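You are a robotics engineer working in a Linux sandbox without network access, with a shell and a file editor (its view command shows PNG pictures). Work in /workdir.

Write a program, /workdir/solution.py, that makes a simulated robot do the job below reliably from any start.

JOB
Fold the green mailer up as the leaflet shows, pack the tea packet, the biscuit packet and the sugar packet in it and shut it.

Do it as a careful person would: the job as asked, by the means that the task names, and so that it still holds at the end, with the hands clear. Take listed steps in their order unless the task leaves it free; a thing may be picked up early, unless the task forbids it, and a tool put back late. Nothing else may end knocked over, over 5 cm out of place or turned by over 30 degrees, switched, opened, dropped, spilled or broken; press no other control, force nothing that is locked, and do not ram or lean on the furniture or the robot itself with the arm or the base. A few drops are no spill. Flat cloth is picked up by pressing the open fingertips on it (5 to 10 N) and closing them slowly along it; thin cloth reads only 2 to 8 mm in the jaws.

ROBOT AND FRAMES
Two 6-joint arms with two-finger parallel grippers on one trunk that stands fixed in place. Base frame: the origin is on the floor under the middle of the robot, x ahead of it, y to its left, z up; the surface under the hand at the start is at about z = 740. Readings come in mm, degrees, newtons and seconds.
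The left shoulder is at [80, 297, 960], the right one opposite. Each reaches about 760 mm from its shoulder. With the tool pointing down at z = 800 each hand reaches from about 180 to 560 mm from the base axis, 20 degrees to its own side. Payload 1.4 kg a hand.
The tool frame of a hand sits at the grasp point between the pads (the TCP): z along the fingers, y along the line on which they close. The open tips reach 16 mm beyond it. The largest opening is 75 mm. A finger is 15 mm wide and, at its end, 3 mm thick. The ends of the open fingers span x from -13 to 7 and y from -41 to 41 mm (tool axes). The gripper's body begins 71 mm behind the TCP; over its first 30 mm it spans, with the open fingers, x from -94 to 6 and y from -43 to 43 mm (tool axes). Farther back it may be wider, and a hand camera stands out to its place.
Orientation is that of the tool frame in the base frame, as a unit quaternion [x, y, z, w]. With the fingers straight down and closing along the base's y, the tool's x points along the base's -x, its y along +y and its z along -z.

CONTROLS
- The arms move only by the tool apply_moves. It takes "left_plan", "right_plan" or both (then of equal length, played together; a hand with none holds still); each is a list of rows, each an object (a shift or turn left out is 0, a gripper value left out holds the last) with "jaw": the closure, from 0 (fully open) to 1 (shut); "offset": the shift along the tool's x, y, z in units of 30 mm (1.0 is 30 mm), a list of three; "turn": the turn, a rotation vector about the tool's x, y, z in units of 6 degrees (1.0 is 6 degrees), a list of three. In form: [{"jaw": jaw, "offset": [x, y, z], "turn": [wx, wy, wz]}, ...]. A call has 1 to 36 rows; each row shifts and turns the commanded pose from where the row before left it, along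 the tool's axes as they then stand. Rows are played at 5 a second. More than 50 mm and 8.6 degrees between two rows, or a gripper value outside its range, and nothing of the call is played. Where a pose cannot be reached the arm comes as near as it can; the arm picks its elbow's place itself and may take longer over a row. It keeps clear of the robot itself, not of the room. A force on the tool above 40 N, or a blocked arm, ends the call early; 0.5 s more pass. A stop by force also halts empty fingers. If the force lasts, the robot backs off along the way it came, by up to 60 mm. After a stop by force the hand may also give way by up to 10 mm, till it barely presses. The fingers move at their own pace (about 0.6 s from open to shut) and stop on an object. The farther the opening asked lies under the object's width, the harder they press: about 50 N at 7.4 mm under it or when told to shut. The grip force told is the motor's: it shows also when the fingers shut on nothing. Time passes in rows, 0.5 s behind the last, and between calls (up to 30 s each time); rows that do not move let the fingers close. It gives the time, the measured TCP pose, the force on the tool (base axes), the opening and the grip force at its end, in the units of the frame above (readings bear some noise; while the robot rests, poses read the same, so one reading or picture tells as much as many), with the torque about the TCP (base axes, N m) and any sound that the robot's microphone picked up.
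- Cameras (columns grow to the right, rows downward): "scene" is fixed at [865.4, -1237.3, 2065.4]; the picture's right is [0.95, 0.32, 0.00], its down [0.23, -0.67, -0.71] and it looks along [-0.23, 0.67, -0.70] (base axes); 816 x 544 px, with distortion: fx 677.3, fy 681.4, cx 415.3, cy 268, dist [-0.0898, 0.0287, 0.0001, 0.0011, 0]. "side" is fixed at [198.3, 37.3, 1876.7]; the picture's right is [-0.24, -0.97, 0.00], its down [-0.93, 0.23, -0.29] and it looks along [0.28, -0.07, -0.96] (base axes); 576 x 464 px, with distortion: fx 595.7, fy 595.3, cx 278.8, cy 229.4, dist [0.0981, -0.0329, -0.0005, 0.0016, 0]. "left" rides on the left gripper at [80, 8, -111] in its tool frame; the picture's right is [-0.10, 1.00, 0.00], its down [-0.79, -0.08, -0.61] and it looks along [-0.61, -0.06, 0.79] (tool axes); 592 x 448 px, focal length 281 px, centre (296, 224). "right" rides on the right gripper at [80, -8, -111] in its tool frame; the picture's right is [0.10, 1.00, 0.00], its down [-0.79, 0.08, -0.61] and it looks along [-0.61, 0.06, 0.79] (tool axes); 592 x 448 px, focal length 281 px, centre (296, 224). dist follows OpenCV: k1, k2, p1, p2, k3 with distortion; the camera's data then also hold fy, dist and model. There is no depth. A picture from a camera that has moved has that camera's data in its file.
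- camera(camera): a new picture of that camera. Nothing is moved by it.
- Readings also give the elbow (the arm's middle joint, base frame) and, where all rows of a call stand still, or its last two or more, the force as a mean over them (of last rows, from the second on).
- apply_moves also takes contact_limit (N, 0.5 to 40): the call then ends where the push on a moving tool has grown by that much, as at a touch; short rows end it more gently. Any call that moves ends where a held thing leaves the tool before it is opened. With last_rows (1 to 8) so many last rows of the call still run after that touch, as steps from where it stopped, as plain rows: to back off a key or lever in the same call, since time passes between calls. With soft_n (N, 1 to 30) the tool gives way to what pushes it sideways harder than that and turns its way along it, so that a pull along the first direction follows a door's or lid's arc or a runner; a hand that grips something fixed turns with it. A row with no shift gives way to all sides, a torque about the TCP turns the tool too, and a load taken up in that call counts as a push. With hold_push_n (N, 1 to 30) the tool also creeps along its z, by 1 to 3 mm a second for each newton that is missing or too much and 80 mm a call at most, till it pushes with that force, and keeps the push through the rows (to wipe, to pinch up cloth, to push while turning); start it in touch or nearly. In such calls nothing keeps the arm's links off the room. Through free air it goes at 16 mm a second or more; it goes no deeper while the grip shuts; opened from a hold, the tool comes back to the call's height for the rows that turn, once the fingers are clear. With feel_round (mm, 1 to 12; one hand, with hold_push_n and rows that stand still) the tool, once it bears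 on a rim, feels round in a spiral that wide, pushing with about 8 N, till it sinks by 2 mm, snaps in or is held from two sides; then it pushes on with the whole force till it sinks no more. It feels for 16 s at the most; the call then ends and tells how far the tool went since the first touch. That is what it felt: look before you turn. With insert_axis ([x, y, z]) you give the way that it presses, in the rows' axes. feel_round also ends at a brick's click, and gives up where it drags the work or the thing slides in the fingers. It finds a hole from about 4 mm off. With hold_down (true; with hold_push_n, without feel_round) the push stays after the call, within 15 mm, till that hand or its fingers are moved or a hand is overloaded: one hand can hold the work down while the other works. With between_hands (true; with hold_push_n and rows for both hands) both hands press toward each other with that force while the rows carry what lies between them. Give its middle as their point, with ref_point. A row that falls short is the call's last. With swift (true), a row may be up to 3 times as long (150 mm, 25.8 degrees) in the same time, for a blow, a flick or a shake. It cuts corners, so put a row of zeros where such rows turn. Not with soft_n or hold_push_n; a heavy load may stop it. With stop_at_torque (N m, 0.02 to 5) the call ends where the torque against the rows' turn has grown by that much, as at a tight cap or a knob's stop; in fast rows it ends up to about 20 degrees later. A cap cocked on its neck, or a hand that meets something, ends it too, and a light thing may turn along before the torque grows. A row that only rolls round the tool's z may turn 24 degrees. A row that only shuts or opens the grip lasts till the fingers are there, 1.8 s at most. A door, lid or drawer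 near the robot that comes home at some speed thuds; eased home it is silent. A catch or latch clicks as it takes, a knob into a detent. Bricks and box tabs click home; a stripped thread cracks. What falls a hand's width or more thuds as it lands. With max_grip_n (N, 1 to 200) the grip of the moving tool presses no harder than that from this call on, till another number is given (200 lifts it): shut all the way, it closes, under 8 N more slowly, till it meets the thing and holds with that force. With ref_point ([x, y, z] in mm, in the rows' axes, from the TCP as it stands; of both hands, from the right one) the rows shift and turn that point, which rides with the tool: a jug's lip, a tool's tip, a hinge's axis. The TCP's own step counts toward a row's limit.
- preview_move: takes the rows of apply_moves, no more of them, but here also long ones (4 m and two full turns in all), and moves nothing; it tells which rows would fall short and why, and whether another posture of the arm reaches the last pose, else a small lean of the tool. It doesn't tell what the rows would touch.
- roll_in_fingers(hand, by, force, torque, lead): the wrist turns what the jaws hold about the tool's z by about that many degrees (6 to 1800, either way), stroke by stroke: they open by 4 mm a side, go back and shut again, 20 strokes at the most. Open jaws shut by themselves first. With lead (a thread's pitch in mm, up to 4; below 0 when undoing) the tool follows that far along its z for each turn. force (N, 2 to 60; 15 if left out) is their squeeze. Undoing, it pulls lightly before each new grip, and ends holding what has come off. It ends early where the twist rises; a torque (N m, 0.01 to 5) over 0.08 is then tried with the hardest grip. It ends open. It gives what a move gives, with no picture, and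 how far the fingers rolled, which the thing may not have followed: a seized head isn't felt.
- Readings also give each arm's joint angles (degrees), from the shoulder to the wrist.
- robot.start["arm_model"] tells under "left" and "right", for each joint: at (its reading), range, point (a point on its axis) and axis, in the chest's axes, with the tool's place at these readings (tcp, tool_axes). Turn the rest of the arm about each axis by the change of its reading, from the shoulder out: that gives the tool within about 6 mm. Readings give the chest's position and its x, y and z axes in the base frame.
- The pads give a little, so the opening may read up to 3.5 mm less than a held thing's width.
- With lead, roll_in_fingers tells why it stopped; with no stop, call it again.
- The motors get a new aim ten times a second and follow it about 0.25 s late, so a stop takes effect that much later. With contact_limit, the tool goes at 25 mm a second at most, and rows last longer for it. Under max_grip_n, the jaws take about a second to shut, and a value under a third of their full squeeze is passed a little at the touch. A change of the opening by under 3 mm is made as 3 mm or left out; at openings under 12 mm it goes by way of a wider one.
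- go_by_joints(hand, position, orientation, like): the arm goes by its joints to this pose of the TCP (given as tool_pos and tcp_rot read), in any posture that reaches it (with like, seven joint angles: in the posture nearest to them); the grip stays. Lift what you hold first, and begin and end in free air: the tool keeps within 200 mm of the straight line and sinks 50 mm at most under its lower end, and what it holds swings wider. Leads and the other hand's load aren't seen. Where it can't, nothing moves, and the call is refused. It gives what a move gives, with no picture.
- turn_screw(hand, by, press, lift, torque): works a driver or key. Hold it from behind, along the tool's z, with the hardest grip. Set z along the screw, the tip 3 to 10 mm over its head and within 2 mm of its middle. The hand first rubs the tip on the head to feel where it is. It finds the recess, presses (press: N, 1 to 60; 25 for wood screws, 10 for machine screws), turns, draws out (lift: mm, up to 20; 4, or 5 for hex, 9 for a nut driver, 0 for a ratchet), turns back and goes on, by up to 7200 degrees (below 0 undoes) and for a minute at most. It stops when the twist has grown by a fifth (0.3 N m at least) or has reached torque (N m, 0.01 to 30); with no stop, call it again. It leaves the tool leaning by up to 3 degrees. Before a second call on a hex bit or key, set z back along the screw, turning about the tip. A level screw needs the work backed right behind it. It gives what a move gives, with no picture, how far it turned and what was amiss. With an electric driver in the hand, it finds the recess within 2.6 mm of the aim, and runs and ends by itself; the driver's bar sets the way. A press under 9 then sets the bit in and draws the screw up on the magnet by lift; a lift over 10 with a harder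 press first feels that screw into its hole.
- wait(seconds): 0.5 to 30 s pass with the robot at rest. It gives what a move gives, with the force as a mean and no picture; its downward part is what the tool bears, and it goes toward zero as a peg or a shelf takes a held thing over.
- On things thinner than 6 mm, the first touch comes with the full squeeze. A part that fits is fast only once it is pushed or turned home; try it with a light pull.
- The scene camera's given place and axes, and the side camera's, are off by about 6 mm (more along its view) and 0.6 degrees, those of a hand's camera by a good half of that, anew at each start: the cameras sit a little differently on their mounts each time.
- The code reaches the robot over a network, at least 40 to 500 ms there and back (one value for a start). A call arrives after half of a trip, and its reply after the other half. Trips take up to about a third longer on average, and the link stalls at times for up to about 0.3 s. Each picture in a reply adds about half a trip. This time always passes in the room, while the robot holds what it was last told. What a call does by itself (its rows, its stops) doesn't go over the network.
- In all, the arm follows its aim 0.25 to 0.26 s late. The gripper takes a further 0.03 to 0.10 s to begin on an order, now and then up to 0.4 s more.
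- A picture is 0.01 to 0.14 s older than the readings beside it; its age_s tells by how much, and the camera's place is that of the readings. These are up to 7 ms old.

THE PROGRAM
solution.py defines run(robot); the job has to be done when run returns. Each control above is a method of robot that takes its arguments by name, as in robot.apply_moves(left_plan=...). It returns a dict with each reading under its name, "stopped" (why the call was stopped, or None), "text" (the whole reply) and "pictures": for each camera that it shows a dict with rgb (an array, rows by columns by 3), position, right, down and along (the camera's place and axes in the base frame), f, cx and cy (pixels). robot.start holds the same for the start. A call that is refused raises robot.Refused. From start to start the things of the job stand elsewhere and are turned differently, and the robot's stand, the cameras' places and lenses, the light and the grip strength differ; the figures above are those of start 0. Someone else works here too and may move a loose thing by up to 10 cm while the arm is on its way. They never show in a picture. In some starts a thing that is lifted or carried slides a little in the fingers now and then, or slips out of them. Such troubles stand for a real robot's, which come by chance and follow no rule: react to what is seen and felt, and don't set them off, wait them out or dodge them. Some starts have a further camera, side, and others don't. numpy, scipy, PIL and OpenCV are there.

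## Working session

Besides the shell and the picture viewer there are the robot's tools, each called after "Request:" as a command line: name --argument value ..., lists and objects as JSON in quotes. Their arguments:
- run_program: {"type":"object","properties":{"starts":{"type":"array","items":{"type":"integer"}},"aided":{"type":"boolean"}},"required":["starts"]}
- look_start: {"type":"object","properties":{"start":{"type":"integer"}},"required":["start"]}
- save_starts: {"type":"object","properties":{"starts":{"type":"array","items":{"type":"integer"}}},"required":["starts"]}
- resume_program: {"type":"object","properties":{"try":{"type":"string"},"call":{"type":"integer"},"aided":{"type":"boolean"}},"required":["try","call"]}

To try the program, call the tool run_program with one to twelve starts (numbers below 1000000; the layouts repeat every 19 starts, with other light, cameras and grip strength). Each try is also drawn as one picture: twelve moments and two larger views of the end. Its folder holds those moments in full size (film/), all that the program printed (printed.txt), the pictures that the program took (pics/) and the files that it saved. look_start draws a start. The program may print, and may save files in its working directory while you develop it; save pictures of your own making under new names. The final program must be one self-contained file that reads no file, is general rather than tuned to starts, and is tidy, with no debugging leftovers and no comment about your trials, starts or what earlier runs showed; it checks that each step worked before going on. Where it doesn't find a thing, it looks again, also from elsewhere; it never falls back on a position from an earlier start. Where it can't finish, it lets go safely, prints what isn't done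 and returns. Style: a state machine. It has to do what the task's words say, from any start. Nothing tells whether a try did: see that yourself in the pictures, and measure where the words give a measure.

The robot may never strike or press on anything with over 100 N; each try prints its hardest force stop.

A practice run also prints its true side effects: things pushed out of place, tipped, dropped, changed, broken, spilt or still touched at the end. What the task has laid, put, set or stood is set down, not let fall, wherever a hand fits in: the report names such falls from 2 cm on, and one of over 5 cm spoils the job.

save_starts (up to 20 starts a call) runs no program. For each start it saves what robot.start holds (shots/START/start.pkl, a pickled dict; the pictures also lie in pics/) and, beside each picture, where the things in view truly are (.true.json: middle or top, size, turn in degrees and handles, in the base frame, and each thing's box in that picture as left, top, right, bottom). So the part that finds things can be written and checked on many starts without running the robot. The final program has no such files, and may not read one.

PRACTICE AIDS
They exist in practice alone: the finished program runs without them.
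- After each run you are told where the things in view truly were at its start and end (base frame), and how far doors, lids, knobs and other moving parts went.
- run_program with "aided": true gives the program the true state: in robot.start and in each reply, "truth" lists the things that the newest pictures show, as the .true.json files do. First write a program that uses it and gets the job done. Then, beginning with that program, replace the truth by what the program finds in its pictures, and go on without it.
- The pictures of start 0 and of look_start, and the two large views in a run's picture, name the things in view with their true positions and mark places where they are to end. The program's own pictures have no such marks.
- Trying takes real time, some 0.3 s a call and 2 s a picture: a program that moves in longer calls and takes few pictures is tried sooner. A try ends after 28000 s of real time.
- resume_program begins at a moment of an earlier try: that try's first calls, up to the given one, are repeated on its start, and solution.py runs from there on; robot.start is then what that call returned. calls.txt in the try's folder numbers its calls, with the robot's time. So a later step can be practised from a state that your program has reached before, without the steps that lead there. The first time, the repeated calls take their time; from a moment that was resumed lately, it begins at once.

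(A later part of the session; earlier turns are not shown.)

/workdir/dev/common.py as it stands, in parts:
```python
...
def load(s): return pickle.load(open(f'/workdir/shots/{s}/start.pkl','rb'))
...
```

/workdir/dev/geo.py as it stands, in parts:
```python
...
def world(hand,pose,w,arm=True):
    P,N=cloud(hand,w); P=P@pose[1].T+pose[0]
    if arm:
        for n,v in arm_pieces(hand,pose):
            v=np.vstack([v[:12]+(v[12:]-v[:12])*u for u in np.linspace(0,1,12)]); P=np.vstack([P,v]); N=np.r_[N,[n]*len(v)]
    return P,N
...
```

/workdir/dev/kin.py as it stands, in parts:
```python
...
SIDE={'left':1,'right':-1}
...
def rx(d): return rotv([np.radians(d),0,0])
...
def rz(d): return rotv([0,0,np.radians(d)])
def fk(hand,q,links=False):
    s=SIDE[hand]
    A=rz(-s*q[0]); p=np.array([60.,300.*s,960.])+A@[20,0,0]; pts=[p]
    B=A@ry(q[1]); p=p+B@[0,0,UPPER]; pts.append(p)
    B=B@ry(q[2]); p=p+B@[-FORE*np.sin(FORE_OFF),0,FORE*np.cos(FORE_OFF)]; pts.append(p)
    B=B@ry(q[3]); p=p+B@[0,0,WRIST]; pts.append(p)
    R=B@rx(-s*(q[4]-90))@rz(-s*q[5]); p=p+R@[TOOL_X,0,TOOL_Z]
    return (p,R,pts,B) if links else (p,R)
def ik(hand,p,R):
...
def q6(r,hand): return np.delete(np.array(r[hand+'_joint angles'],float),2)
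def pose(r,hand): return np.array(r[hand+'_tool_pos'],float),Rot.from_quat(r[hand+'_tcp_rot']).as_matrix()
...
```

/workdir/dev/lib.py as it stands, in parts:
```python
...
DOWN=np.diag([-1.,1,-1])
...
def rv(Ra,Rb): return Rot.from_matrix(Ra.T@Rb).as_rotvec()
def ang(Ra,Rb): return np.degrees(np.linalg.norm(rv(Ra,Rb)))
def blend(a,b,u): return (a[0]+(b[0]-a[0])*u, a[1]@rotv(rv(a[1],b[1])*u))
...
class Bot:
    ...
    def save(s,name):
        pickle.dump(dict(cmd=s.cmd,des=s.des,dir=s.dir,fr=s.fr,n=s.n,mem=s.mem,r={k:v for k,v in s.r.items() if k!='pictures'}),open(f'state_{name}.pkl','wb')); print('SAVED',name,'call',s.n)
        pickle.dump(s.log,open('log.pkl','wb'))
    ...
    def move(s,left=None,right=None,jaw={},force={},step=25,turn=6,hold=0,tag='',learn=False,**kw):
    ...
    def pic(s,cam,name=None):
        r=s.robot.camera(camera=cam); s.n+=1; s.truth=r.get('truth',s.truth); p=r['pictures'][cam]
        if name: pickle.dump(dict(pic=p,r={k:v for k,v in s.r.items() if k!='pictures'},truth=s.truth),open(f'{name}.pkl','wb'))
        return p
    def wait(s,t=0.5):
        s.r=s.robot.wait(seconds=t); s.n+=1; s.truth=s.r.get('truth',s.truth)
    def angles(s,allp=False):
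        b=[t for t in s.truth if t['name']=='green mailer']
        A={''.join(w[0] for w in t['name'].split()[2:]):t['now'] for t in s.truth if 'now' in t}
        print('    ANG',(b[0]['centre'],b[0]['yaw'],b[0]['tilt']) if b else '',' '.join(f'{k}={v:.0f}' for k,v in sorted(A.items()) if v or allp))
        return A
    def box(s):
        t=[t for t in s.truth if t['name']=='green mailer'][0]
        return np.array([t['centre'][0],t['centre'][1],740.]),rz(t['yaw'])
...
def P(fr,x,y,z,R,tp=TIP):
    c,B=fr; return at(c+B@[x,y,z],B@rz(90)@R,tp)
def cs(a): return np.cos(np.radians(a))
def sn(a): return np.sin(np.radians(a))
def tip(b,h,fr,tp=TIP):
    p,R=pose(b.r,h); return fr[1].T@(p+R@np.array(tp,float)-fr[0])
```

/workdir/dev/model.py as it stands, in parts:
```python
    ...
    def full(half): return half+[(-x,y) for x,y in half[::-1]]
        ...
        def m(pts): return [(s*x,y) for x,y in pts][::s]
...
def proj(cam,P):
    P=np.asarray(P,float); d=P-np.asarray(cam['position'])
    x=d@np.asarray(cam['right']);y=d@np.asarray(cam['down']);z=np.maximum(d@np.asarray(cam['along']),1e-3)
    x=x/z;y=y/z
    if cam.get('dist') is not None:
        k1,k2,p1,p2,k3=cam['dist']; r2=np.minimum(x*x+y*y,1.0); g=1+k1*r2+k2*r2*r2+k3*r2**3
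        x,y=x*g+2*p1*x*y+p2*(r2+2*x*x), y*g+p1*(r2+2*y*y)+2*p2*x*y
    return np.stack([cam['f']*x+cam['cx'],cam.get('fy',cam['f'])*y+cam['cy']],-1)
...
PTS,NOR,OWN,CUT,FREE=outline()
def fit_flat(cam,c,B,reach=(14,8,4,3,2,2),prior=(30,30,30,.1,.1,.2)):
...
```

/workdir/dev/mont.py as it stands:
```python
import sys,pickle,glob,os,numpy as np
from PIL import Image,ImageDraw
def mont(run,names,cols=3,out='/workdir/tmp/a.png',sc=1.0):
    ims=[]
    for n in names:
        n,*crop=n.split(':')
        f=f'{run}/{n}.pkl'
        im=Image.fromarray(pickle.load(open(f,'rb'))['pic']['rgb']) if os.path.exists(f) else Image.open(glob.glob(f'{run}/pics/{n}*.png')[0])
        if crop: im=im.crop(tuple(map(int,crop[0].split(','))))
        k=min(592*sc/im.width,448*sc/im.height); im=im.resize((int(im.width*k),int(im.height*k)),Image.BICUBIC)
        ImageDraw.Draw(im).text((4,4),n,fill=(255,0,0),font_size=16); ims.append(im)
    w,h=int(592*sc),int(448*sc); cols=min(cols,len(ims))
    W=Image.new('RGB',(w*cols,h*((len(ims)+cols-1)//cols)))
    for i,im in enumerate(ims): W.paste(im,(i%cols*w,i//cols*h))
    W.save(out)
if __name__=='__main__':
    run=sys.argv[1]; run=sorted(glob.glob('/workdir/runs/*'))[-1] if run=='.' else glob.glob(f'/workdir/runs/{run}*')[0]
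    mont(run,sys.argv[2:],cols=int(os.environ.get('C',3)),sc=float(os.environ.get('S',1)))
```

```bash
cd /workdir; python3 - <<'E'
import re
s=open('dev/lib.py').read()
s=s.replace("f'{k}={v:.0f}'","f'{k}={v:.1f}'")
open('dev/lib.py','w').write(s)
E
cat > solution.py <<'E'
import sys; sys.path.insert(0,'/workdir/dev')
from lib import *
def run(robot):
    b=Bot(robot,('005','b')); T=(np.array([408,50,740.]),rz(-90)); F=(-3,-37.5,16); RR=rx(12)@DOWN; N=9
    x0,y0,z0=tip(b,'right',T,F); b.des['right']=P(T,x0,y0,z0,RR,F); b.des['left']=pose(b.r,'left')
    b.move(left=[b.des['left']],force={'left':(0,0,-16)},tag='hold')
    b.move(left=[b.des['left']],right=[P(T,x0,y0,z0-1,RR,F)],force={'left':(0,-4,-16),'right':(0,N,0)},tag='push'); b.angles()
    for a in (5,10,15,22,30,40,50,60):
        b.move(right=[P(T,x0-75*(1-cs(a)),y0,z0+75*sn(a),RR,F)],force={'right':(0,N*cs(a)+1.5*sn(a),1.5*cs(a)-N*sn(a))},tag=f'a{a}',step=4); b.angles()
        if a in (30,): b.save(f'a{a}')
    b.pic('right','r1'); b.save('b')
    b.move(right=[P(T,x0-30,y0,z0+110,RR,F)]); b.angles(); b.wait(3); b.angles(); b.pic('right','r2'); b.save('c')
E
```

```text
(no output)
```

Request:
resume_program --try "005_start12" --call 21 --aided true

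```text
start 12: the program ran to its end; ended at 40 s after 14 calls; force stops 0; side effects: tp box is still touched; picture: runs/014_start12/film.png
truly, at the start (base frame, mm): green mailer middle [408.0, 50.0, 741.0], turned -90.0 degrees; tea packet middle [303.0, 476.0, 748.0], turned 45.0 degrees; green mailer inside top [412.0, 50.0, 743.0], turned -90.0 degrees; biscuit packet middle [433.0, 354.0, 748.0], turned -27.0 degrees; sugar packet middle [297.0, -202.0, 748.0], turned -116.0 degrees; green mailer right front ear middle [314.0, -67.0, 741.0], turned to -0.0 degrees (shut 90.0, open 0.0); green mailer front wall middle [313.0, 49.0, 741.0], turned to -0.0 degrees (shut 90.0, open 0.0); green mailer right outer wall middle [408.0, -80.0, 741.0], turned to -0.0 degrees (shut 90.0, open 0.0); green mailer left inner wall middle [407.0, 259.0, 741.0], turned to 0.0 degrees (shut 90.0, open 0.0); green mailer right wall top middle [408.0, -120.0, 741.0], turned to 0.0 degrees (shut 90.0, open 0.0); green mailer left wall top middle [407.0, 220.0, 741.0], turned to 0.0 degrees (shut 90.0, open 0.0); green mailer left front ear middle [313.0, 166.0, 741.0], turned to -0.0 degrees (shut 90.0, open 0.0); green mailer right inner wall middle [408.0, -159.0, 741.0], turned to 0.0 degrees (shut 90.0, open 0.0); green mailer left outer wall middle [407.0, 180.0, 741.0], turned to -0.0 degrees (shut 90.0, open 0.0); green mailer right back ear middle [502.0, -66.0, 741.0], turned to 0.0 degrees (shut 90.0, open 0.0); green mailer back wall middle [503.0, 50.0, 741.0], turned to -0.0 degrees (shut 90.0, open 0.0)
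truly, at the end (base frame, mm): green mailer middle [408.0, 50.0, 741.0], turned -90.0 degrees; tea packet middle [303.0, 476.0, 748.0], turned 45.0 degrees; green mailer inside top [412.0, 50.0, 743.0], turned -90.0 degrees; biscuit packet middle [433.0, 354.0, 748.0], turned -27.0 degrees; sugar packet middle [297.0, -202.0, 748.0], turned -116.0 degrees; green mailer front wall middle [312.0, 50.0, 741.0], turned to 0.0 degrees (shut 90.0, open 0.0); green mailer left outer wall middle [407.0, 180.0, 742.0], turned to 0.0 degrees (shut 90.0, open 0.0); green mailer back wall middle [503.0, 50.0, 741.0], turned to 0.0 degrees (shut 90.0, open 0.0); green mailer left front ear middle [313.0, 166.0, 742.0], turned to 0.0 degrees (shut 90.0, open 0.0); green mailer right inner wall middle [408.0, -158.0, 751.0], turned to 14.2 degrees (shut 90.0, open 0.0); green mailer left back ear middle [502.0, 166.0, 742.0], turned to 0.0 degrees (shut 90.0, open 0.0); green mailer right wall top middle [408.0, -120.0, 742.0], turned to 1.3 degrees (shut 90.0, open 0.0); green mailer left wall top middle [407.0, 220.0, 742.0], turned to -0.0 degrees (shut 90.0, open 0.0); green mailer right outer wall middle [408.0, -80.0, 741.0], turned to 0.0 degrees (shut 90.0, open 0.0); green mailer right front ear middle [314.0, -67.0, 742.0], turned to 0.0 degrees (shut 90.0, open 0.0); green mailer right back ear middle [502.0, -66.0, 742.0], turned to 0.0 degrees (shut 90.0, open 0.0)
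truly, parts that move: green mailer right front ear turns from 90 (shut) to 0 (open) degrees: -0 at the start, -0 to -0 on the way, 0 at the end; green mailer front wall turns from 90 (shut) to 0 (open) degrees: -0 at the start, -0 to -0 on the way, 0 at the end; green mailer right outer wall turns from 90 (shut) to 0 (open) degrees: -0 at the start, -0 to 2 on the way, 0 at the end; green mailer left inner wall turns from 90 (shut) to 0 (open) degrees: 0 at the start, 0 to 0 on the way, 0 at the end; green mailer right wall top turns from 90 (shut) to 0 (open) degrees: 0 at the start, 0 to 15.7 on the way, 1.3 at the end; green mailer left wall top turns from 90 (shut) to 0 (open) degrees: 0 at the start, 0 to 0 on the way, -0 at the end; green mailer left front ear turns from 90 (shut) to 0 (open) degrees: -0 at the start, -0 to -0 on the way, 0 at the end; green mailer right inner wall turns from 90 (shut) to 0 (open) degrees: 0 at the start, 0 to 39.4 on the way, 14.2 at the end
22 hold l e[-0.3  1.5 -0.9] dq[ 0.1 -5.1 -3.1  1.6 -5.2  0.5] F[ 1.6  1.4 18.4] w0.0 
23 push l e[-0.7 -1.4  0.3] dq[-1.3 -2.6 -0.8  0.6 -3.2 -0.2] F[ 0.2  3.9 11.1] w0.0 
23 push r e[1.  1.1 1.4] dq[-1.2  2.1 -0.7  3.5  7.6 -0.7] F[ 2.4 -4.7  0.1] w75.1 
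    ANG ([408.0, 50.0, 741.0], -90.0, 0) 
24 a5 r e[0.8 0.9 0.9] dq[-1.3  2.1  1.1  1.4  7.7 -0.9] F[ 0.7 -4.7 -2.7] w75.1 
    ANG ([408.0, 50.0, 741.0], -90.0, 0) riw=0.7 row=1.7 rwt=0.9
25 a10 r e[ 0.5  0.6 -0.6] dq[-1.4  2.   1.3  1.   7.4 -0.9] F[ 0.3 -4.9 -2.2] w75.1 
    ANG ([408.0, 50.0, 741.0], -90.0, 0) riw=2.5 row=1.7 rwt=2.7
26 a15 r e[ 0.6  0.4 -1.6] dq[-2.1  1.8  1.5  0.7  7.1 -2.2] F[ 0.2 -6.4 -1.4] w75.1 
    ANG ([408.0, 50.0, 741.0], -90.0, 0) riw=4.5 row=1.9 rwt=4.7
27 a22 r e[ 0.4 -0.6 -1.9] dq[-2.2  1.5  1.6  0.6  6.8 -2.1] F[ 1.5 -6.5 -1.6] w75.1 
    ANG ([408.0, 50.0, 741.0], -90.0, 0) riw=7.7 row=2.0 rwt=7.8
28 a30 r e[ 0.3 -2.4 -4.9] dq[-2.3  1.8  1.   0.8  6.4 -2.4] F[ 0.5 -6.4 -0.8] w75.1 
    ANG ([408.0, 50.0, 741.0], -90.0, 0) riw=11.4 row=1.1 rwt=11.4
SAVED a30 call 28
29 a40 r e[-0.3 -3.5 -5.7] dq[-2.2  1.3  1.1  0.7  5.8 -2.4] F[ 2.  -7.1 -0.2] w75.1 
    ANG ([408.0, 50.0, 741.0], -90.0, 0) riw=18.9 rwt=15.2
30 a50 r e[-0.5 -5.8 -6. ] dq[-2.2  0.7  1.2  0.5  5.2 -2.2] F[ 0.9 -6.7  1.6] w75.1 
    ANG ([408.0, 50.0, 741.0], -90.0, 0) riw=27.9 rwt=15.7
31 a60 r e[-0.8 -5.9 -4.6] dq[-1.8  0.4  0.5  1.1  4.5 -2. ] F[ 2.4 -5.3  3. ] w75.1 
    ANG ([408.0, 50.0, 741.0], -90.0, 0) riw=39.3 rwt=15.6
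SAVED b call 32
33  r e[3.9 3.5 3.8] dq[ 0.6  1.2  0.6 -1.5  1.1  0.8] F[ 0.   0.5 -0.4] w75.1 
    ANG ([408.0, 50.0, 741.0], -90.0, 0) riw=14.2 rwt=1.3
    ANG ([408.0, 50.0, 741.0], -90.0, 0) riw=14.2 rwt=1.3
SAVED c call 35
```

```bash
cd /workdir; cat > solution.py <<'E'
import sys; sys.path.insert(0,'/workdir/dev')
from lib import *
def run(robot):
    b=Bot(robot,('014','c')); T=(np.array([408,50,740.]),rz(-90)); F=(1,0,16); RR=rx(45)@DOWN
    b.move(left=[P(T,-20,0,20,rx(-20)@DOWN),P(T,-70,0,20,rx(-35)@DOWN),P(T,-70,0,0,rx(-35)@DOWN)],right=[P(T,260,0,90,RR),P(T,260,0,7,RR)],jaw={'right':1})
    b.move(left=[P(T,-70,0,0,rx(-35)@DOWN)],force={'left':(0,0,-10)})
    b.move(right=[P(T,225,0,6,RR)],step=10); b.angles()
    b.move(right=[P(T,205,0,35,RR),P(T,170,0,40,RR),P(T,148,0,25,RR)],step=10); b.angles(); b.pic('right','r1')
    arc=lambda a0,a1:[P(T,93+60*cs(a),0,60*sn(a),RR) for a in np.linspace(a0,a1,8)]
    lo=25
    for a in (60,90,110,130):
        b.move(right=arc(lo,a),tag=f'a{a}',step=10,hold=2); b.angles()
        if a==110: b.pic('scene','s1'); b.wait(10); b.angles()
        lo=max(a-70,10); b.move(right=arc(a,lo),tag=f'back',step=10); b.angles()
    b.wait(20); b.angles(); b.save('a')
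E
```

```text
(no output)
```

Request:
resume_program --try "014_start12" --call 35 --aided true

```text
start 12: the program ran to its end; ended at 109 s after 16 calls; force stops 0; side effects: tp box is still touched; picture: runs/015_start12/film.png
truly, at the start (base frame, mm): green mailer middle [408.0, 50.0, 741.0], turned -90.0 degrees; tea packet middle [303.0, 476.0, 748.0], turned 45.0 degrees; green mailer inside top [412.0, 50.0, 743.0], turned -90.0 degrees; biscuit packet middle [433.0, 354.0, 748.0], turned -27.0 degrees; sugar packet middle [297.0, -202.0, 748.0], turned -116.0 degrees; green mailer right front ear middle [314.0, -67.0, 741.0], turned to -0.0 degrees (shut 90.0, open 0.0); green mailer front wall middle [313.0, 49.0, 741.0], turned to -0.0 degrees (shut 90.0, open 0.0); green mailer right outer wall middle [408.0, -80.0, 741.0], turned to -0.0 degrees (shut 90.0, open 0.0); green mailer left inner wall middle [407.0, 259.0, 741.0], turned to 0.0 degrees (shut 90.0, open 0.0); green mailer right wall top middle [408.0, -120.0, 741.0], turned to 0.0 degrees (shut 90.0, open 0.0); green mailer left wall top middle [407.0, 220.0, 741.0], turned to 0.0 degrees (shut 90.0, open 0.0); green mailer left front ear middle [313.0, 166.0, 741.0], turned to -0.0 degrees (shut 90.0, open 0.0); green mailer right inner wall middle [408.0, -159.0, 741.0], turned to 0.0 degrees (shut 90.0, open 0.0); green mailer left outer wall middle [407.0, 180.0, 741.0], turned to -0.0 degrees (shut 90.0, open 0.0); green mailer right back ear middle [502.0, -66.0, 741.0], turned to 0.0 degrees (shut 90.0, open 0.0); green mailer back wall middle [503.0, 50.0, 741.0], turned to -0.0 degrees (shut 90.0, open 0.0)
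truly, at the end (base frame, mm): green mailer middle [410.0, 49.0, 741.0], turned -89.0 degrees; tea packet middle [303.0, 476.0, 748.0], turned 45.0 degrees; green mailer inside top [414.0, 49.0, 743.0], turned -89.0 degrees; biscuit packet middle [433.0, 354.0, 748.0], turned -27.0 degrees; sugar packet middle [297.0, -202.0, 748.0], turned -116.0 degrees; green mailer right wall top middle [412.0, -71.0, 813.0], turned to 1.0 degrees (shut 90.0, open 0.0); green mailer right outer wall middle [412.0, -57.0, 776.0], turned to 69.7 degrees (shut 90.0, open 0.0); green mailer left outer wall middle [407.0, 179.0, 742.0], turned to 0.0 degrees (shut 90.0, open 0.0); green mailer right inner wall middle [413.0, -83.0, 851.0], turned to 2.1 degrees (shut 90.0, open 0.0); green mailer left wall top middle [406.0, 219.0, 742.0], turned to -0.0 degrees (shut 90.0, open 0.0); green mailer left back ear middle [502.0, 167.0, 742.0], turned to 0.0 degrees (shut 90.0, open 0.0); green mailer left front ear middle [313.0, 163.0, 742.0], turned to 0.0 degrees (shut 90.0, open 0.0); green mailer right front ear middle [318.0, -70.0, 742.0], turned to 0.0 degrees (shut 90.0, open 0.0); green mailer right back ear middle [506.0, -66.0, 742.0], turned to 0.0 degrees (shut 90.0, open 0.0); green mailer back wall middle [506.0, 51.0, 741.0], turned to 0.0 degrees (shut 90.0, open 0.0); green mailer left inner wall middle [406.0, 258.0, 742.0], turned to -0.0 degrees (shut 90.0, open 0.0)
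truly, parts that move: green mailer right front ear turns from 90 (shut) to 0 (open) degrees: -0 at the start, -0 to -0 on the way, 0 at the end; green mailer front wall turns from 90 (shut) to 0 (open) degrees: -0 at the start, -0 to 0.1 on the way, 0.1 at the end; green mailer right outer wall turns from 90 (shut) to 0 (open) degrees: -0 at the start, -0 to 131.6 on the way, 69.7 at the end; green mailer left inner wall turns from 90 (shut) to 0 (open) degrees: 0 at the start, 0 to 0 on the way, -0 at the end; green mailer right wall top turns from 90 (shut) to 0 (open) degrees: 0 at the start, -8.4 to 19 on the way, 1 at the end; green mailer left wall top turns from 90 (shut) to 0 (open) degrees: 0 at the start, 0 to 0 on the way, -0 at the end; green mailer left front ear turns from 90 (shut) to 0 (open) degrees: -0 at the start, -0 to -0 on the way, 0 at the end; green mailer right inner wall turns from 90 (shut) to 0 (open) degrees: 0 at the start, -17.8 to 40.6 on the way, 2.1 at the end
36  l e[0.2 0.8 6.3] dq[ 0.1 -1.9 -0.8  1.7  0.6  0.8] F[-0.4  2.   3.5] w0.0 
36  r e[-4.8 -1.3 -1. ] dq[ 0.1 -1.3 -0.1  1.3  1.5  0.9] F[-0.1  0.9  0.4] w0.0 
37  l e[-0.1  0.9  4. ] dq[-0.5 -4.2 -0.2  2.1 -4.7  2. ] F[-3.1  3.5 14.2] w0.0 
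38  r e[-2.2 -9.7 -0.2] dq[-1.7  1.6 -0.5  2.2  1.4 -1.5] F[ 2.2 -6.8 -1.5] w0.0 
    ANG ([408.0, 47.0, 741.0], -90.0, 0) riw=14.7 rwt=2.0
39  r e[  0.4 -25.1  -6.9] dq[-2.7 -1.7 -0.3  3.5  2.7 -2.8] F[-0.8 -9.4  3.9] w0.0 
    ANG ([409.0, 47.0, 741.0], -89.0, 0) riw=40.1 row=9.5 rwt=18.9
41 a60 r e[  1.6 -36.8  -6.2] dq[-3.7  0.3  1.3  3.9  4.6 -2.8] F[ -1.7 -13.9   5.1] w0.0 
    ANG ([409.0, 49.0, 741.0], -89.0, 0) riw=25.7 row=30.4 rwt=14.9
42 back r e[  1.9 -13.8  -1.6] dq[-0.9 -2.2 -0.2  2.1  3.7  0.3] F[-0.7 -6.6  4.7] w0.0 
    ANG ([410.0, 50.0, 741.0], -89.0, 0) riw=40.6 row=10.1 rwt=18.7
43 a90 r e[ 1.7 -2.3 10.6] dq[-0.8 -2.8  0.9  1.8 -1.2 -0.8] F[-5.5 -3.5  5. ] w0.0 
    ANG ([410.0, 50.0, 741.0], -89.0, 0) riw=-17.8 row=88.8 rwt=-8.4
44 back r e[-1.3 -0.6 -0.4] dq[ 0.3 -1.5 -0.2  0.7  1.3  0.8] F[-0.7  0.7  2. ] w0.0 
    ANG ([410.0, 50.0, 741.0], -89.0, 0) riw=2.1 row=49.3 rwt=1.3
45 a110 r e[-2.6 -3.7 -1.2] dq[-0.5 -1.9  1.8  1.  -0.1 -0.6] F[-3.2 -2.9  1.5] w0.0 
    ANG ([410.0, 49.0, 741.0], -89.0, 0) riw=2.2 row=108.6 rwt=1.1
    ANG ([410.0, 49.0, 741.0], -89.0, 0) riw=2.2 row=110.1 rwt=1.1
48 back r e[0.3 1.4 0.3] dq[ 0.5 -1.6 -0.3  0.3  1.3  1.2] F[ 0.2 -0.2  1.7] w0.0 
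    ANG ([410.0, 49.0, 741.0], -89.0, 0) riw=2.2 row=62.1 rwt=1.1
49 a130 r e[-2.8 -2.8 -0. ] dq[-0.4 -1.6  1.1  1.8 -0.6 -0.9] F[-2.4 -3.7  0.7] w0.0 
    ANG ([410.0, 49.0, 741.0], -89.0, 0) fw=0.1 riw=2.1 row=131.6 rwt=1.1
50 back r e[-0.5  1.7 -1.3] dq[ 0.7 -1.4 -0.2 -1.5  1.7  1.3] F[-0.6  0.4  0.6] w0.0 
    ANG ([410.0, 49.0, 741.0], -89.0, 0) riw=2.1 row=69.7 rwt=1.1
    ANG ([410.0, 49.0, 741.0], -89.0, 0) riw=2.1 row=69.7 rwt=1.0
SAVED a call 51
```

```bash
cd /workdir; cat > solution.py <<'E'
import sys; sys.path.insert(0,'/workdir/dev')
from lib import *
def run(robot):
    b=Bot(robot,('015','a')); T=(np.array([410,49,740.]),rz(-89)); F=(1,0,16); RR=rx(35)@DOWN
    b.move(left=[P(T,-70,0,20,rx(-35)@DOWN),P(T,-88,0,20,rx(-40)@DOWN),P(T,-88,0,0,rx(-40)@DOWN)])
    b.move(left=[P(T,-88,0,0,rx(-40)@DOWN)],force={'left':(0,0,-10)})
    arc=lambda a0,a1:[P(T,93+60*cs(a),0,60*sn(a),rx(45-max(0,a-90)/4)@DOWN) for a in np.linspace(a0,a1,8)]
    lo=60
    for a,w in ((130,15),(150,0),(165,0),(180,0),(180,15)):
        b.move(right=arc(lo,a),tag=f'a{a}',step=10,hold=2); b.angles()
        if w: b.wait(w); b.angles()
        lo=55; b.move(right=arc(a,lo),tag=f'back',step=10); b.angles()
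    b.save('a')
E
```

```text
(no output)
```

Request:
resume_program --try "015_start12" --call 51 --aided true

```text
start 12: the program ran to its end; ended at 184 s after 14 calls; force stops 0; side effects: tp box is still touched; picture: runs/016_start12/film.png
truly, at the start (base frame, mm): green mailer middle [408.0, 50.0, 741.0], turned -90.0 degrees; tea packet middle [303.0, 476.0, 748.0], turned 45.0 degrees; green mailer inside top [412.0, 50.0, 743.0], turned -90.0 degrees; biscuit packet middle [433.0, 354.0, 748.0], turned -27.0 degrees; sugar packet middle [297.0, -202.0, 748.0], turned -116.0 degrees; green mailer right front ear middle [314.0, -67.0, 741.0], turned to -0.0 degrees (shut 90.0, open 0.0); green mailer front wall middle [313.0, 49.0, 741.0], turned to -0.0 degrees (shut 90.0, open 0.0); green mailer right outer wall middle [408.0, -80.0, 741.0], turned to -0.0 degrees (shut 90.0, open 0.0); green mailer left inner wall middle [407.0, 259.0, 741.0], turned to 0.0 degrees (shut 90.0, open 0.0); green mailer right wall top middle [408.0, -120.0, 741.0], turned to 0.0 degrees (shut 90.0, open 0.0); green mailer left wall top middle [407.0, 220.0, 741.0], turned to 0.0 degrees (shut 90.0, open 0.0); green mailer left front ear middle [313.0, 166.0, 741.0], turned to -0.0 degrees (shut 90.0, open 0.0); green mailer right inner wall middle [408.0, -159.0, 741.0], turned to 0.0 degrees (shut 90.0, open 0.0); green mailer left outer wall middle [407.0, 180.0, 741.0], turned to -0.0 degrees (shut 90.0, open 0.0); green mailer right back ear middle [502.0, -66.0, 741.0], turned to 0.0 degrees (shut 90.0, open 0.0); green mailer back wall middle [503.0, 50.0, 741.0], turned to -0.0 degrees (shut 90.0, open 0.0)
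truly, at the end (base frame, mm): green mailer middle [410.0, 46.0, 741.0], turned -89.0 degrees; tea packet middle [303.0, 476.0, 748.0], turned 45.0 degrees; green mailer inside top [414.0, 46.0, 743.0], turned -89.0 degrees; biscuit packet middle [433.0, 354.0, 748.0], turned -27.0 degrees; sugar packet middle [297.0, -202.0, 748.0], turned -116.0 degrees; green mailer left outer wall middle [407.0, 176.0, 742.0], turned to 0.1 degrees (shut 90.0, open 0.0); green mailer right wall top middle [413.0, -55.0, 818.0], turned to 0.8 degrees (shut 90.0, open 0.0); green mailer right outer wall middle [413.0, -51.0, 778.0], turned to 84.4 degrees (shut 90.0, open 0.0); green mailer right inner wall middle [413.0, -57.0, 857.0], turned to 1.7 degrees (shut 90.0, open 0.0); green mailer left wall top middle [406.0, 216.0, 742.0], turned to -0.0 degrees (shut 90.0, open 0.0); green mailer left front ear middle [313.0, 160.0, 742.0], turned to 0.1 degrees (shut 90.0, open 0.0); green mailer left back ear middle [502.0, 165.0, 742.0], turned to 0.1 degrees (shut 90.0, open 0.0); green mailer right front ear middle [319.0, -73.0, 742.0], turned to 0.0 degrees (shut 90.0, open 0.0); green mailer left inner wall middle [405.0, 255.0, 742.0], turned to -0.0 degrees (shut 90.0, open 0.0); green mailer right back ear middle [508.0, -68.0, 742.0], turned to 0.0 degrees (shut 90.0, open 0.0); green mailer front wall middle [315.0, 44.0, 742.0], turned to 0.0 degrees (shut 90.0, open 0.0)
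truly, parts that move: green mailer right front ear turns from 90 (shut) to 0 (open) degrees: -0 at the start, -0 to -0 on the way, 0 at the end; green mailer front wall turns from 90 (shut) to 0 (open) degrees: -0 at the start, -0 to 0.1 on the way, 0 at the end; green mailer right outer wall turns from 90 (shut) to 0 (open) degrees: -0 at the start, -0 to 142.4 on the way, 84.4 at the end; green mailer left inner wall turns from 90 (shut) to 0 (open) degrees: 0 at the start, 0 to 0 on the way, -0 at the end; green mailer right wall top turns from 90 (shut) to 0 (open) degrees: 0 at the start, -8.4 to 19 on the way, 0.8 at the end; green mailer left wall top turns from 90 (shut) to 0 (open) degrees: 0 at the start, 0 to 0 on the way, -0 at the end; green mailer left front ear turns from 90 (shut) to 0 (open) degrees: -0 at the start, -0 to 0.1 on the way, 0.1 at the end; green mailer right inner wall turns from 90 (shut) to 0 (open) degrees: 0 at the start, -17.8 to 40.6 on the way, 1.7 at the end
52  l e[-4.1  0.2  6.8] dq[-0.1 -1.9 -0.3  2.  -0.2  1.2] F[-1.6  2.   3.7] w0.0 
53  l e[-3.9  0.6  4.6] dq[-0.7 -4.   0.1  2.8 -5.7  2.4] F[-5.   2.9 13.2] w0.0 
54 a130 r e[-2.1 -2.   1.8] dq[-0.5 -1.8  1.5 -0.7 -1.  -0.9] F[-3.9 -2.6  1.8] w0.0 
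    ANG ([410.0, 47.0, 741.0], -89.0, 0) fw=0.1 lbe=0.1 lfe=0.1 low=0.1 riw=2.0 row=131.3 rwt=1.0
    ANG ([410.0, 46.0, 741.0], -89.0, 0) fw=0.1 lbe=0.1 lfe=0.1 low=0.1 riw=2.0 row=132.2 rwt=1.0
56 back r e[-0.1  1.2  1.9] dq[ 0.7 -1.8 -0.4 -0.9  1.9  1.2] F[-0.2  0.5  1.5] w0.0 
    ANG ([410.0, 46.0, 741.0], -89.0, 0) lbe=0.1 lfe=0.1 low=0.1 riw=2.0 row=77.2 rwt=1.0
57 a150 r e[-1.8 -7.5 10.8] dq[-1.2 -3.   1.4  1.3 -1.5 -1.3] F[-4.4 -5.5  5.1] w0.0 
    ANG ([410.0, 46.0, 741.0], -89.0, 0) lbe=0.1 lfe=0.1 low=0.1 riw=1.9 row=140.7 rwt=1.0
58 back r e[0.3 1.8 1.6] dq[ 0.6 -1.7 -0.3 -1.2  1.4  1.2] F[-0.3  0.7  0.4] w0.0 
    ANG ([410.0, 46.0, 741.0], -89.0, 0) lbe=0.1 lfe=0.1 low=0.1 riw=1.9 row=80.4 rwt=1.0
59 a165 r e[ -2.7 -11.5  24. ] dq[-1.7 -4.   0.1  5.  -1.9 -1.3] F[-5.6 -8.3 11.6] w0.0 
    ANG ([410.0, 46.0, 741.0], -89.0, 0) lbe=0.1 lfe=0.1 low=0.1 riw=1.9 row=141.8 rwt=1.0
60 back r e[-0.   1.8  2. ] dq[ 0.7 -1.9 -0.2 -1.3  1.7  1.1] F[ 0.3 -0.4  1.3] w0.0 
    ANG ([410.0, 46.0, 741.0], -89.0, 0) lbe=0.1 lfe=0.1 low=0.1 riw=1.9 row=82.3 rwt=1.0
61 a180 r e[ -0.4 -11.4  39. ] dq[-2.2 -5.6 -0.2  6.1 -3.  -1.4] F[ -5.7 -10.5  16.5] w0.0 
    ANG ([410.0, 46.0, 741.0], -89.0, 0) lbe=0.1 lfe=0.1 low=0.1 riw=1.9 row=142.3 rwt=0.9
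62 back r e[-0.   1.6  0.8] dq[ 0.6 -1.4 -0.6 -0.8  1.5  1. ] F[-1.   1.4  1.4] w0.0 
    ANG ([410.0, 46.0, 741.0], -89.0, 0) lbe=0.1 lfe=0.1 low=0.1 riw=1.8 row=83.3 rwt=0.9
63 a180 r e[ -0.2 -11.8  38.8] dq[-2.2 -5.4 -0.5  6.5 -2.8 -1.5] F[ -5.8 -10.1  15.9] w0.0 
    ANG ([410.0, 46.0, 741.0], -89.0, 0) lbe=0.1 lfe=0.1 low=0.1 riw=1.8 row=142.3 rwt=0.9
    ANG ([410.0, 46.0, 741.0], -89.0, 0) lbe=0.1 lfe=0.1 low=0.1 riw=1.7 row=142.4 rwt=0.9
65 back r e[-1.8  1.7  0.4] dq[ 0.7 -1.7 -0.  -1.2  1.6  1.2] F[0.4 1.6 0.4] w0.0 
    ANG ([410.0, 46.0, 741.0], -89.0, 0) lbe=0.1 lfe=0.1 low=0.1 riw=1.7 row=84.4 rwt=0.8
SAVED a call 65
```

```bash
cd /workdir; cat > solution.py <<'E'
import sys; sys.path.insert(0,'/workdir/dev')
from lib import *; from geo import *
def cam_of(h,p,R):
    s=SIDE[h]; return dict(position=p+R@[80,8*s,-111],right=R@[-.1*s,1,0],down=R@[-.79,-.08*s,-.61],along=R@[-.61,-.06*s,.79],f=281,cx=296,cy=224)
def run(robot):
    b=Bot(robot); b.quiet=True; T=b.box(); rng=np.random.default_rng(1)
    park={h:(np.array([300,430*SIDE[h],950.]),DOWN) for h in SIDE}
    b.move(left=[park['left']],right=[park['right']],learn=True,step=45,turn=8)
    Pw=np.c_[PTS[FREE],np.full(FREE.sum(),3)]@T[1].T+T[0]
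    for h in SIDE:
        s=SIDE[h]; k=0
        while k<26:
            R=rz(rng.uniform(-70,70))@rx(-s*rng.uniform(-10,70))@rz(rng.uniform(-180,180))@DOWN
            p=T[0]+[rng.uniform(-90,100),s*rng.uniform(0,200),rng.uniform(70,200)]
            path=[blend(b.des[h],(p,R),u) for u in np.linspace(0,1,9)]
            if min(ik(h,*x)[1] for x in path)<6 or ang(b.des[h][1],R)>90: continue
            uv=proj(cam_of(h,p,R),Pw); vis=((uv>0)&(uv<[592,330])).all(1)
            if vis.sum()<220: continue
            W=np.vstack([world(h,x,75)[0] for x in path[1::2]+[path[-1]]])
            if W[:,2].min()<790 or ((W[:,0]<200)&(W[:,2]<960)).any() or ((W[:,0]>560)&(W[:,1]<-100)).any() or (s*W[:,1]).min()<-200: continue
            b.move(**{h:[(p,R)]},hold=1,step=45,turn=8); b.pic(h,f'{h[0]}{k}'); k+=1
        way=[(b.des[h][0]+[0,0,60],b.des[h][1]),park[h]]
        b.move(**{h:way},step=45,turn=8)
    b.save('a')
E
```

```text
(no output)
```

Request:
run_program --starts '[12,31]' --aided true

```text
start 12: the program ran to its end; ended at 147 s after 107 calls; force stops 0; side effects: none; picture: runs/017_start12/film.png
truly, at the start (base frame, mm): green mailer middle [408.0, 50.0, 741.0], turned -90.0 degrees; tea packet middle [303.0, 476.0, 748.0], turned 45.0 degrees; green mailer inside top [412.0, 50.0, 743.0], turned -90.0 degrees; biscuit packet middle [433.0, 354.0, 748.0], turned -27.0 degrees; sugar packet middle [297.0, -202.0, 748.0], turned -116.0 degrees; green mailer right front ear middle [314.0, -67.0, 741.0], turned to -0.0 degrees (shut 90.0, open 0.0); green mailer front wall middle [313.0, 49.0, 741.0], turned to -0.0 degrees (shut 90.0, open 0.0); green mailer right outer wall middle [408.0, -80.0, 741.0], turned to -0.0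 degrees (shut 90.0, open 0.0); green mailer left inner wall middle [407.0, 259.0, 741.0], turned to 0.0 degrees (shut 90.0, open 0.0); green mailer right wall top middle [408.0, -120.0, 741.0], turned to 0.0 degrees (shut 90.0, open 0.0); green mailer left wall top middle [407.0, 220.0, 741.0], turned to 0.0 degrees (shut 90.0, open 0.0); green mailer left front ear middle [313.0, 166.0, 741.0], turned to -0.0 degrees (shut 90.0, open 0.0); green mailer right inner wall middle [408.0, -159.0, 741.0], turned to 0.0 degrees (shut 90.0, open 0.0); green mailer left outer wall middle [407.0, 180.0, 741.0], turned to -0.0 degrees (shut 90.0, open 0.0); green mailer right back ear middle [502.0, -66.0, 741.0], turned to 0.0 degrees (shut 90.0, open 0.0); green mailer back wall middle [503.0, 50.0, 741.0], turned to -0.0 degrees (shut 90.0, open 0.0)
truly, at the end (base frame, mm): green mailer middle [408.0, 50.0, 741.0], turned -90.0 degrees; tea packet middle [303.0, 476.0, 748.0], turned 45.0 degrees; green mailer inside top [412.0, 50.0, 743.0], turned -90.0 degrees; biscuit packet middle [433.0, 354.0, 748.0], turned -27.0 degrees; sugar packet middle [297.0, -202.0, 748.0], turned -116.0 degrees; green mailer left inner wall middle [407.0, 259.0, 741.0], turned to 0.0 degrees (shut 90.0, open 0.0); green mailer left wall top middle [407.0, 220.0, 741.0], turned to 0.0 degrees (shut 90.0, open 0.0); green mailer left front ear middle [313.0, 166.0, 741.0], turned to -0.0 degrees (shut 90.0, open 0.0); green mailer left outer wall middle [407.0, 180.0, 741.0], turned to -0.0 degrees (shut 90.0, open 0.0); green mailer right inner wall middle [408.0, -159.0, 741.0], turned to 0.0 degrees (shut 90.0, open 0.0); green mailer right wall top middle [408.0, -120.0, 741.0],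 turned to 0.0 degrees (shut 90.0, open 0.0); green mailer left back ear middle [502.0, 166.0, 741.0], turned to 0.0 degrees (shut 90.0, open 0.0); green mailer right front ear middle [314.0, -67.0, 741.0], turned to -0.0 degrees (shut 90.0, open 0.0); green mailer right outer wall middle [408.0, -80.0, 741.0], turned to -0.0 degrees (shut 90.0, open 0.0); leaflet middle [697.0, -330.0, 873.0], turned -94.0 degrees; green mailer front wall middle [313.0, 49.0, 741.0], turned to -0.0 degrees (shut 90.0, open 0.0)
truly, parts that move: green mailer right front ear turns from 90 (shut) to 0 (open) degrees: -0 at the start, -0 to -0 on the way, -0 at the end; green mailer front wall turns from 90 (shut) to 0 (open) degrees: -0 at the start, -0 to -0 on the way, -0 at the end; green mailer right outer wall turns from 90 (shut) to 0 (open) degrees: -0 at the start, -0 to -0 on the way, -0 at the end; green mailer left inner wall turns from 90 (shut) to 0 (open) degrees: 0 at the start, 0 to 0 on the way, 0 at the end; green mailer right wall top turns from 90 (shut) to 0 (open) degrees: 0 at the start, 0 to 0 on the way, 0 at the end; green mailer left wall top turns from 90 (shut) to 0 (open) degrees: 0 at the start, 0 to 0 on the way, 0 at the end; green mailer left front ear turns from 90 (shut) to 0 (open) degrees: -0 at the start, -0 to -0 on the way, -0 at the end; green mailer right inner wall turns from 90 (shut) to 0 (open) degrees: 0 at the start, 0 to 0 on the way, 0 at the end
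SAVED a call 107

start 31: the program ran to its end; ended at 154 s after 107 calls; force stops 0; side effects: none; picture: runs/017_start31/film.png
truly, at the start (base frame, mm): green mailer middle [408.0, 50.0, 741.0], turned -90.0 degrees; tea packet middle [303.0, 476.0, 748.0], turned 45.0 degrees; green mailer inside top [412.0, 50.0, 743.0], turned -90.0 degrees; biscuit packet middle [433.0, 354.0, 748.0], turned -27.0 degrees; sugar packet middle [297.0, -202.0, 748.0], turned -116.0 degrees; green mailer right front ear middle [314.0, -67.0, 741.0], turned to -0.0 degrees (shut 90.0, open 0.0); green mailer front wall middle [313.0, 49.0, 741.0], turned to -0.0 degrees (shut 90.0, open 0.0); green mailer right outer wall middle [408.0, -80.0, 741.0], turned to -0.0 degrees (shut 90.0, open 0.0); green mailer right wall top middle [408.0, -120.0, 741.0], turned to 0.0 degrees (shut 90.0, open 0.0); green mailer right inner wall middle [408.0, -159.0, 741.0], turned to 0.0 degrees (shut 90.0, open 0.0); green mailer left inner wall middle [407.0, 259.0, 741.0], turned to 0.0 degrees (shut 90.0, open 0.0); green mailer left wall top middle [407.0, 220.0, 741.0], turned to 0.0 degrees (shut 90.0, open 0.0); green mailer left front ear middle [313.0, 166.0, 741.0], turned to -0.0 degrees (shut 90.0, open 0.0); green mailer left outer wall middle [407.0, 180.0, 741.0], turned to -0.0 degrees (shut 90.0, open 0.0); green mailer right back ear middle [502.0, -66.0, 741.0], turned to 0.0 degrees (shut 90.0, open 0.0); green mailer back wall middle [503.0, 50.0, 741.0], turned to -0.0 degrees (shut 90.0, open 0.0)
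truly, at the end (base frame, mm): green mailer middle [408.0, 50.0, 741.0], turned -90.0 degrees; tea packet middle [303.0, 476.0, 748.0], turned 45.0 degrees; green mailer inside top [412.0, 50.0, 743.0], turned -90.0 degrees; biscuit packet middle [433.0, 354.0, 748.0], turned -27.0 degrees; sugar packet middle [297.0, -202.0, 748.0], turned -116.0 degrees; green mailer left inner wall middle [407.0, 259.0, 741.0], turned to 0.0 degrees (shut 90.0, open 0.0); green mailer left wall top middle [407.0, 220.0, 741.0], turned to 0.0 degrees (shut 90.0, open 0.0); green mailer left front ear middle [313.0, 166.0, 741.0], turned to -0.0 degrees (shut 90.0, open 0.0); green mailer left outer wall middle [407.0, 180.0, 741.0], turned to -0.0 degrees (shut 90.0, open 0.0); green mailer right inner wall middle [408.0, -159.0, 741.0], turned to 0.0 degrees (shut 90.0, open 0.0); green mailer right wall top middle [408.0, -120.0, 741.0], turned to 0.0 degrees (shut 90.0, open 0.0); green mailer left back ear middle [502.0, 166.0, 741.0], turned to 0.0 degrees (shut 90.0, open 0.0); green mailer right front ear middle [314.0, -67.0, 741.0], turned to -0.0 degrees (shut 90.0, open 0.0); leaflet middle [697.0, -330.0, 873.0], turned -94.0 degrees; green mailer right outer wall middle [408.0, -80.0, 741.0], turned to -0.0 degrees (shut 90.0, open 0.0); green mailer front wall middle [313.0, 49.0, 741.0], turned to -0.0 degrees (shut 90.0, open 0.0)
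truly, parts that move: green mailer right front ear turns from 90 (shut) to 0 (open) degrees: -0 at the start, -0 to -0 on the way, -0 at the end; green mailer front wall turns from 90 (shut) to 0 (open) degrees: -0 at the start, -0 to -0 on the way, -0 at the end; green mailer right outer wall turns from 90 (shut) to 0 (open) degrees: -0 at the start, -0 to -0 on the way, -0 at the end; green mailer right wall top turns from 90 (shut) to 0 (open) degrees: 0 at the start, 0 to 0 on the way, 0 at the end; green mailer right inner wall turns from 90 (shut) to 0 (open) degrees: 0 at the start, 0 to 0 on the way, 0 at the end; green mailer left inner wall turns from 90 (shut) to 0 (open) degrees: 0 at the start, 0 to 0 on the way, 0 at the end; green mailer left wall top turns from 90 (shut) to 0 (open) degrees: 0 at the start, 0 to 0 on the way, 0 at the end; green mailer left front ear turns from 90 (shut) to 0 (open) degrees: -0 at the start, -0 to -0 on the way, -0 at the end
SAVED a call 107
```

```bash
cd /workdir; ls runs
```

```text
002_start0
003_start12
004_start12
005_start12
006_start9
007_start12
008_start12
009_start12
010_start12
011_start12
012_start12
013_start12
014_start12
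015_start12
016_start12
017_start12
017_start31
```

```bash
cd /workdir; cat > dev/calfit.py <<'E'
import sys,pickle; sys.path.insert(0,'/workdir/dev')
from lib import *
from scipy.optimize import least_squares
T=(np.array([408,50,740.]),rz(-90))
def campose(c): 
    R=np.array([c['right'],c['down'],c['along']]).T; u,_,v=np.linalg.svd(R); return np.array(c['position'],float),u@v
def true_cam(c,r,h,dq):
    q=q6(r,h); p0,R0=fk(h,q); p1,R1=fk(h,q+dq); pc,Rc=campose(c); D=R1@R0.T
    return p1+D@(pc-p0),D@Rc
out={}
for run in ('017_start12','017_start31'):
  for h in SIDE:
    D=[pickle.load(open(f'/workdir/runs/{run}/{h[0]}{k}.pkl','rb')) for k in range(26)]; dq=np.zeros(6)
    for it in range(3):
        M=[]
        for d in D:
            c=d['pic']; p,R=true_cam(c,d['r'],h,dq); c2=dict(c,position=p,right=R[:,0],down=R[:,1],along=R[:,2])
            cc,B,n,e,x=fit_flat(c2,*T,reach=(30,24,16,8,4,3,2,2),prior=(15,15,15,.05,.05,.05)); cc,B,n,e,x=fit_flat(c2,cc,B,reach=(6,3,2,2))
            G=T[1]@B.T; M.append((T[0]+G@(p-cc),G@R,n,e))
        good=[i for i,m in enumerate(M) if m[2]>130 and m[3]<.4]
        def res(dq):
            o=[]
            for i in good:
                p,R=true_cam(D[i]['pic'],D[i]['r'],h,dq); o+=list(p-M[i][0])+list(rv(R,M[i][1])*200)
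            return o
        dq=least_squares(res,dq,loss='soft_l1',f_scale=3).x
    print(run,h,len(good),dq,np.std(np.reshape(res(dq),(-1,6)),0))
    out[run,h]=[dict(r=D[i]['r'],cam=campose(D[i]['pic']),true=M[i][:2],n=M[i][2],e=M[i][3],k=i) for i in good]
pickle.dump(out,open('/workdir/tmp/cal.pkl','wb'))
E
time python3 dev/calfit.py; python3 dev/mont.py 017_start12 l0 l5 l9 r3 r12 r20
```

```text
017_start12 left 26 [ 0.7  0.1 -0.3 -0.3  1.8 -0.5] [1.6 1.5 1.2 0.8 0.8 0.8]
017_start12 right 26 [ 0.3  1.  -0.7  0.6  1.4 -0.7] [1.8 1.9 1.3 0.8 0.6 0.7]
017_start31 left 26 [ 0.9  0.9  0.1 -1.7  2.   0.2] [2.3 4.  2.6 1.2 0.9 1. ]
017_start31 right 26 [ 0.2 -0.1 -0.3  1.7  1.3 -0.5] [2.3 3.2 1.4 1.  0.6 0.6]
real	0m12.573s
user	0m11.896s
sys	0m0.786s
```

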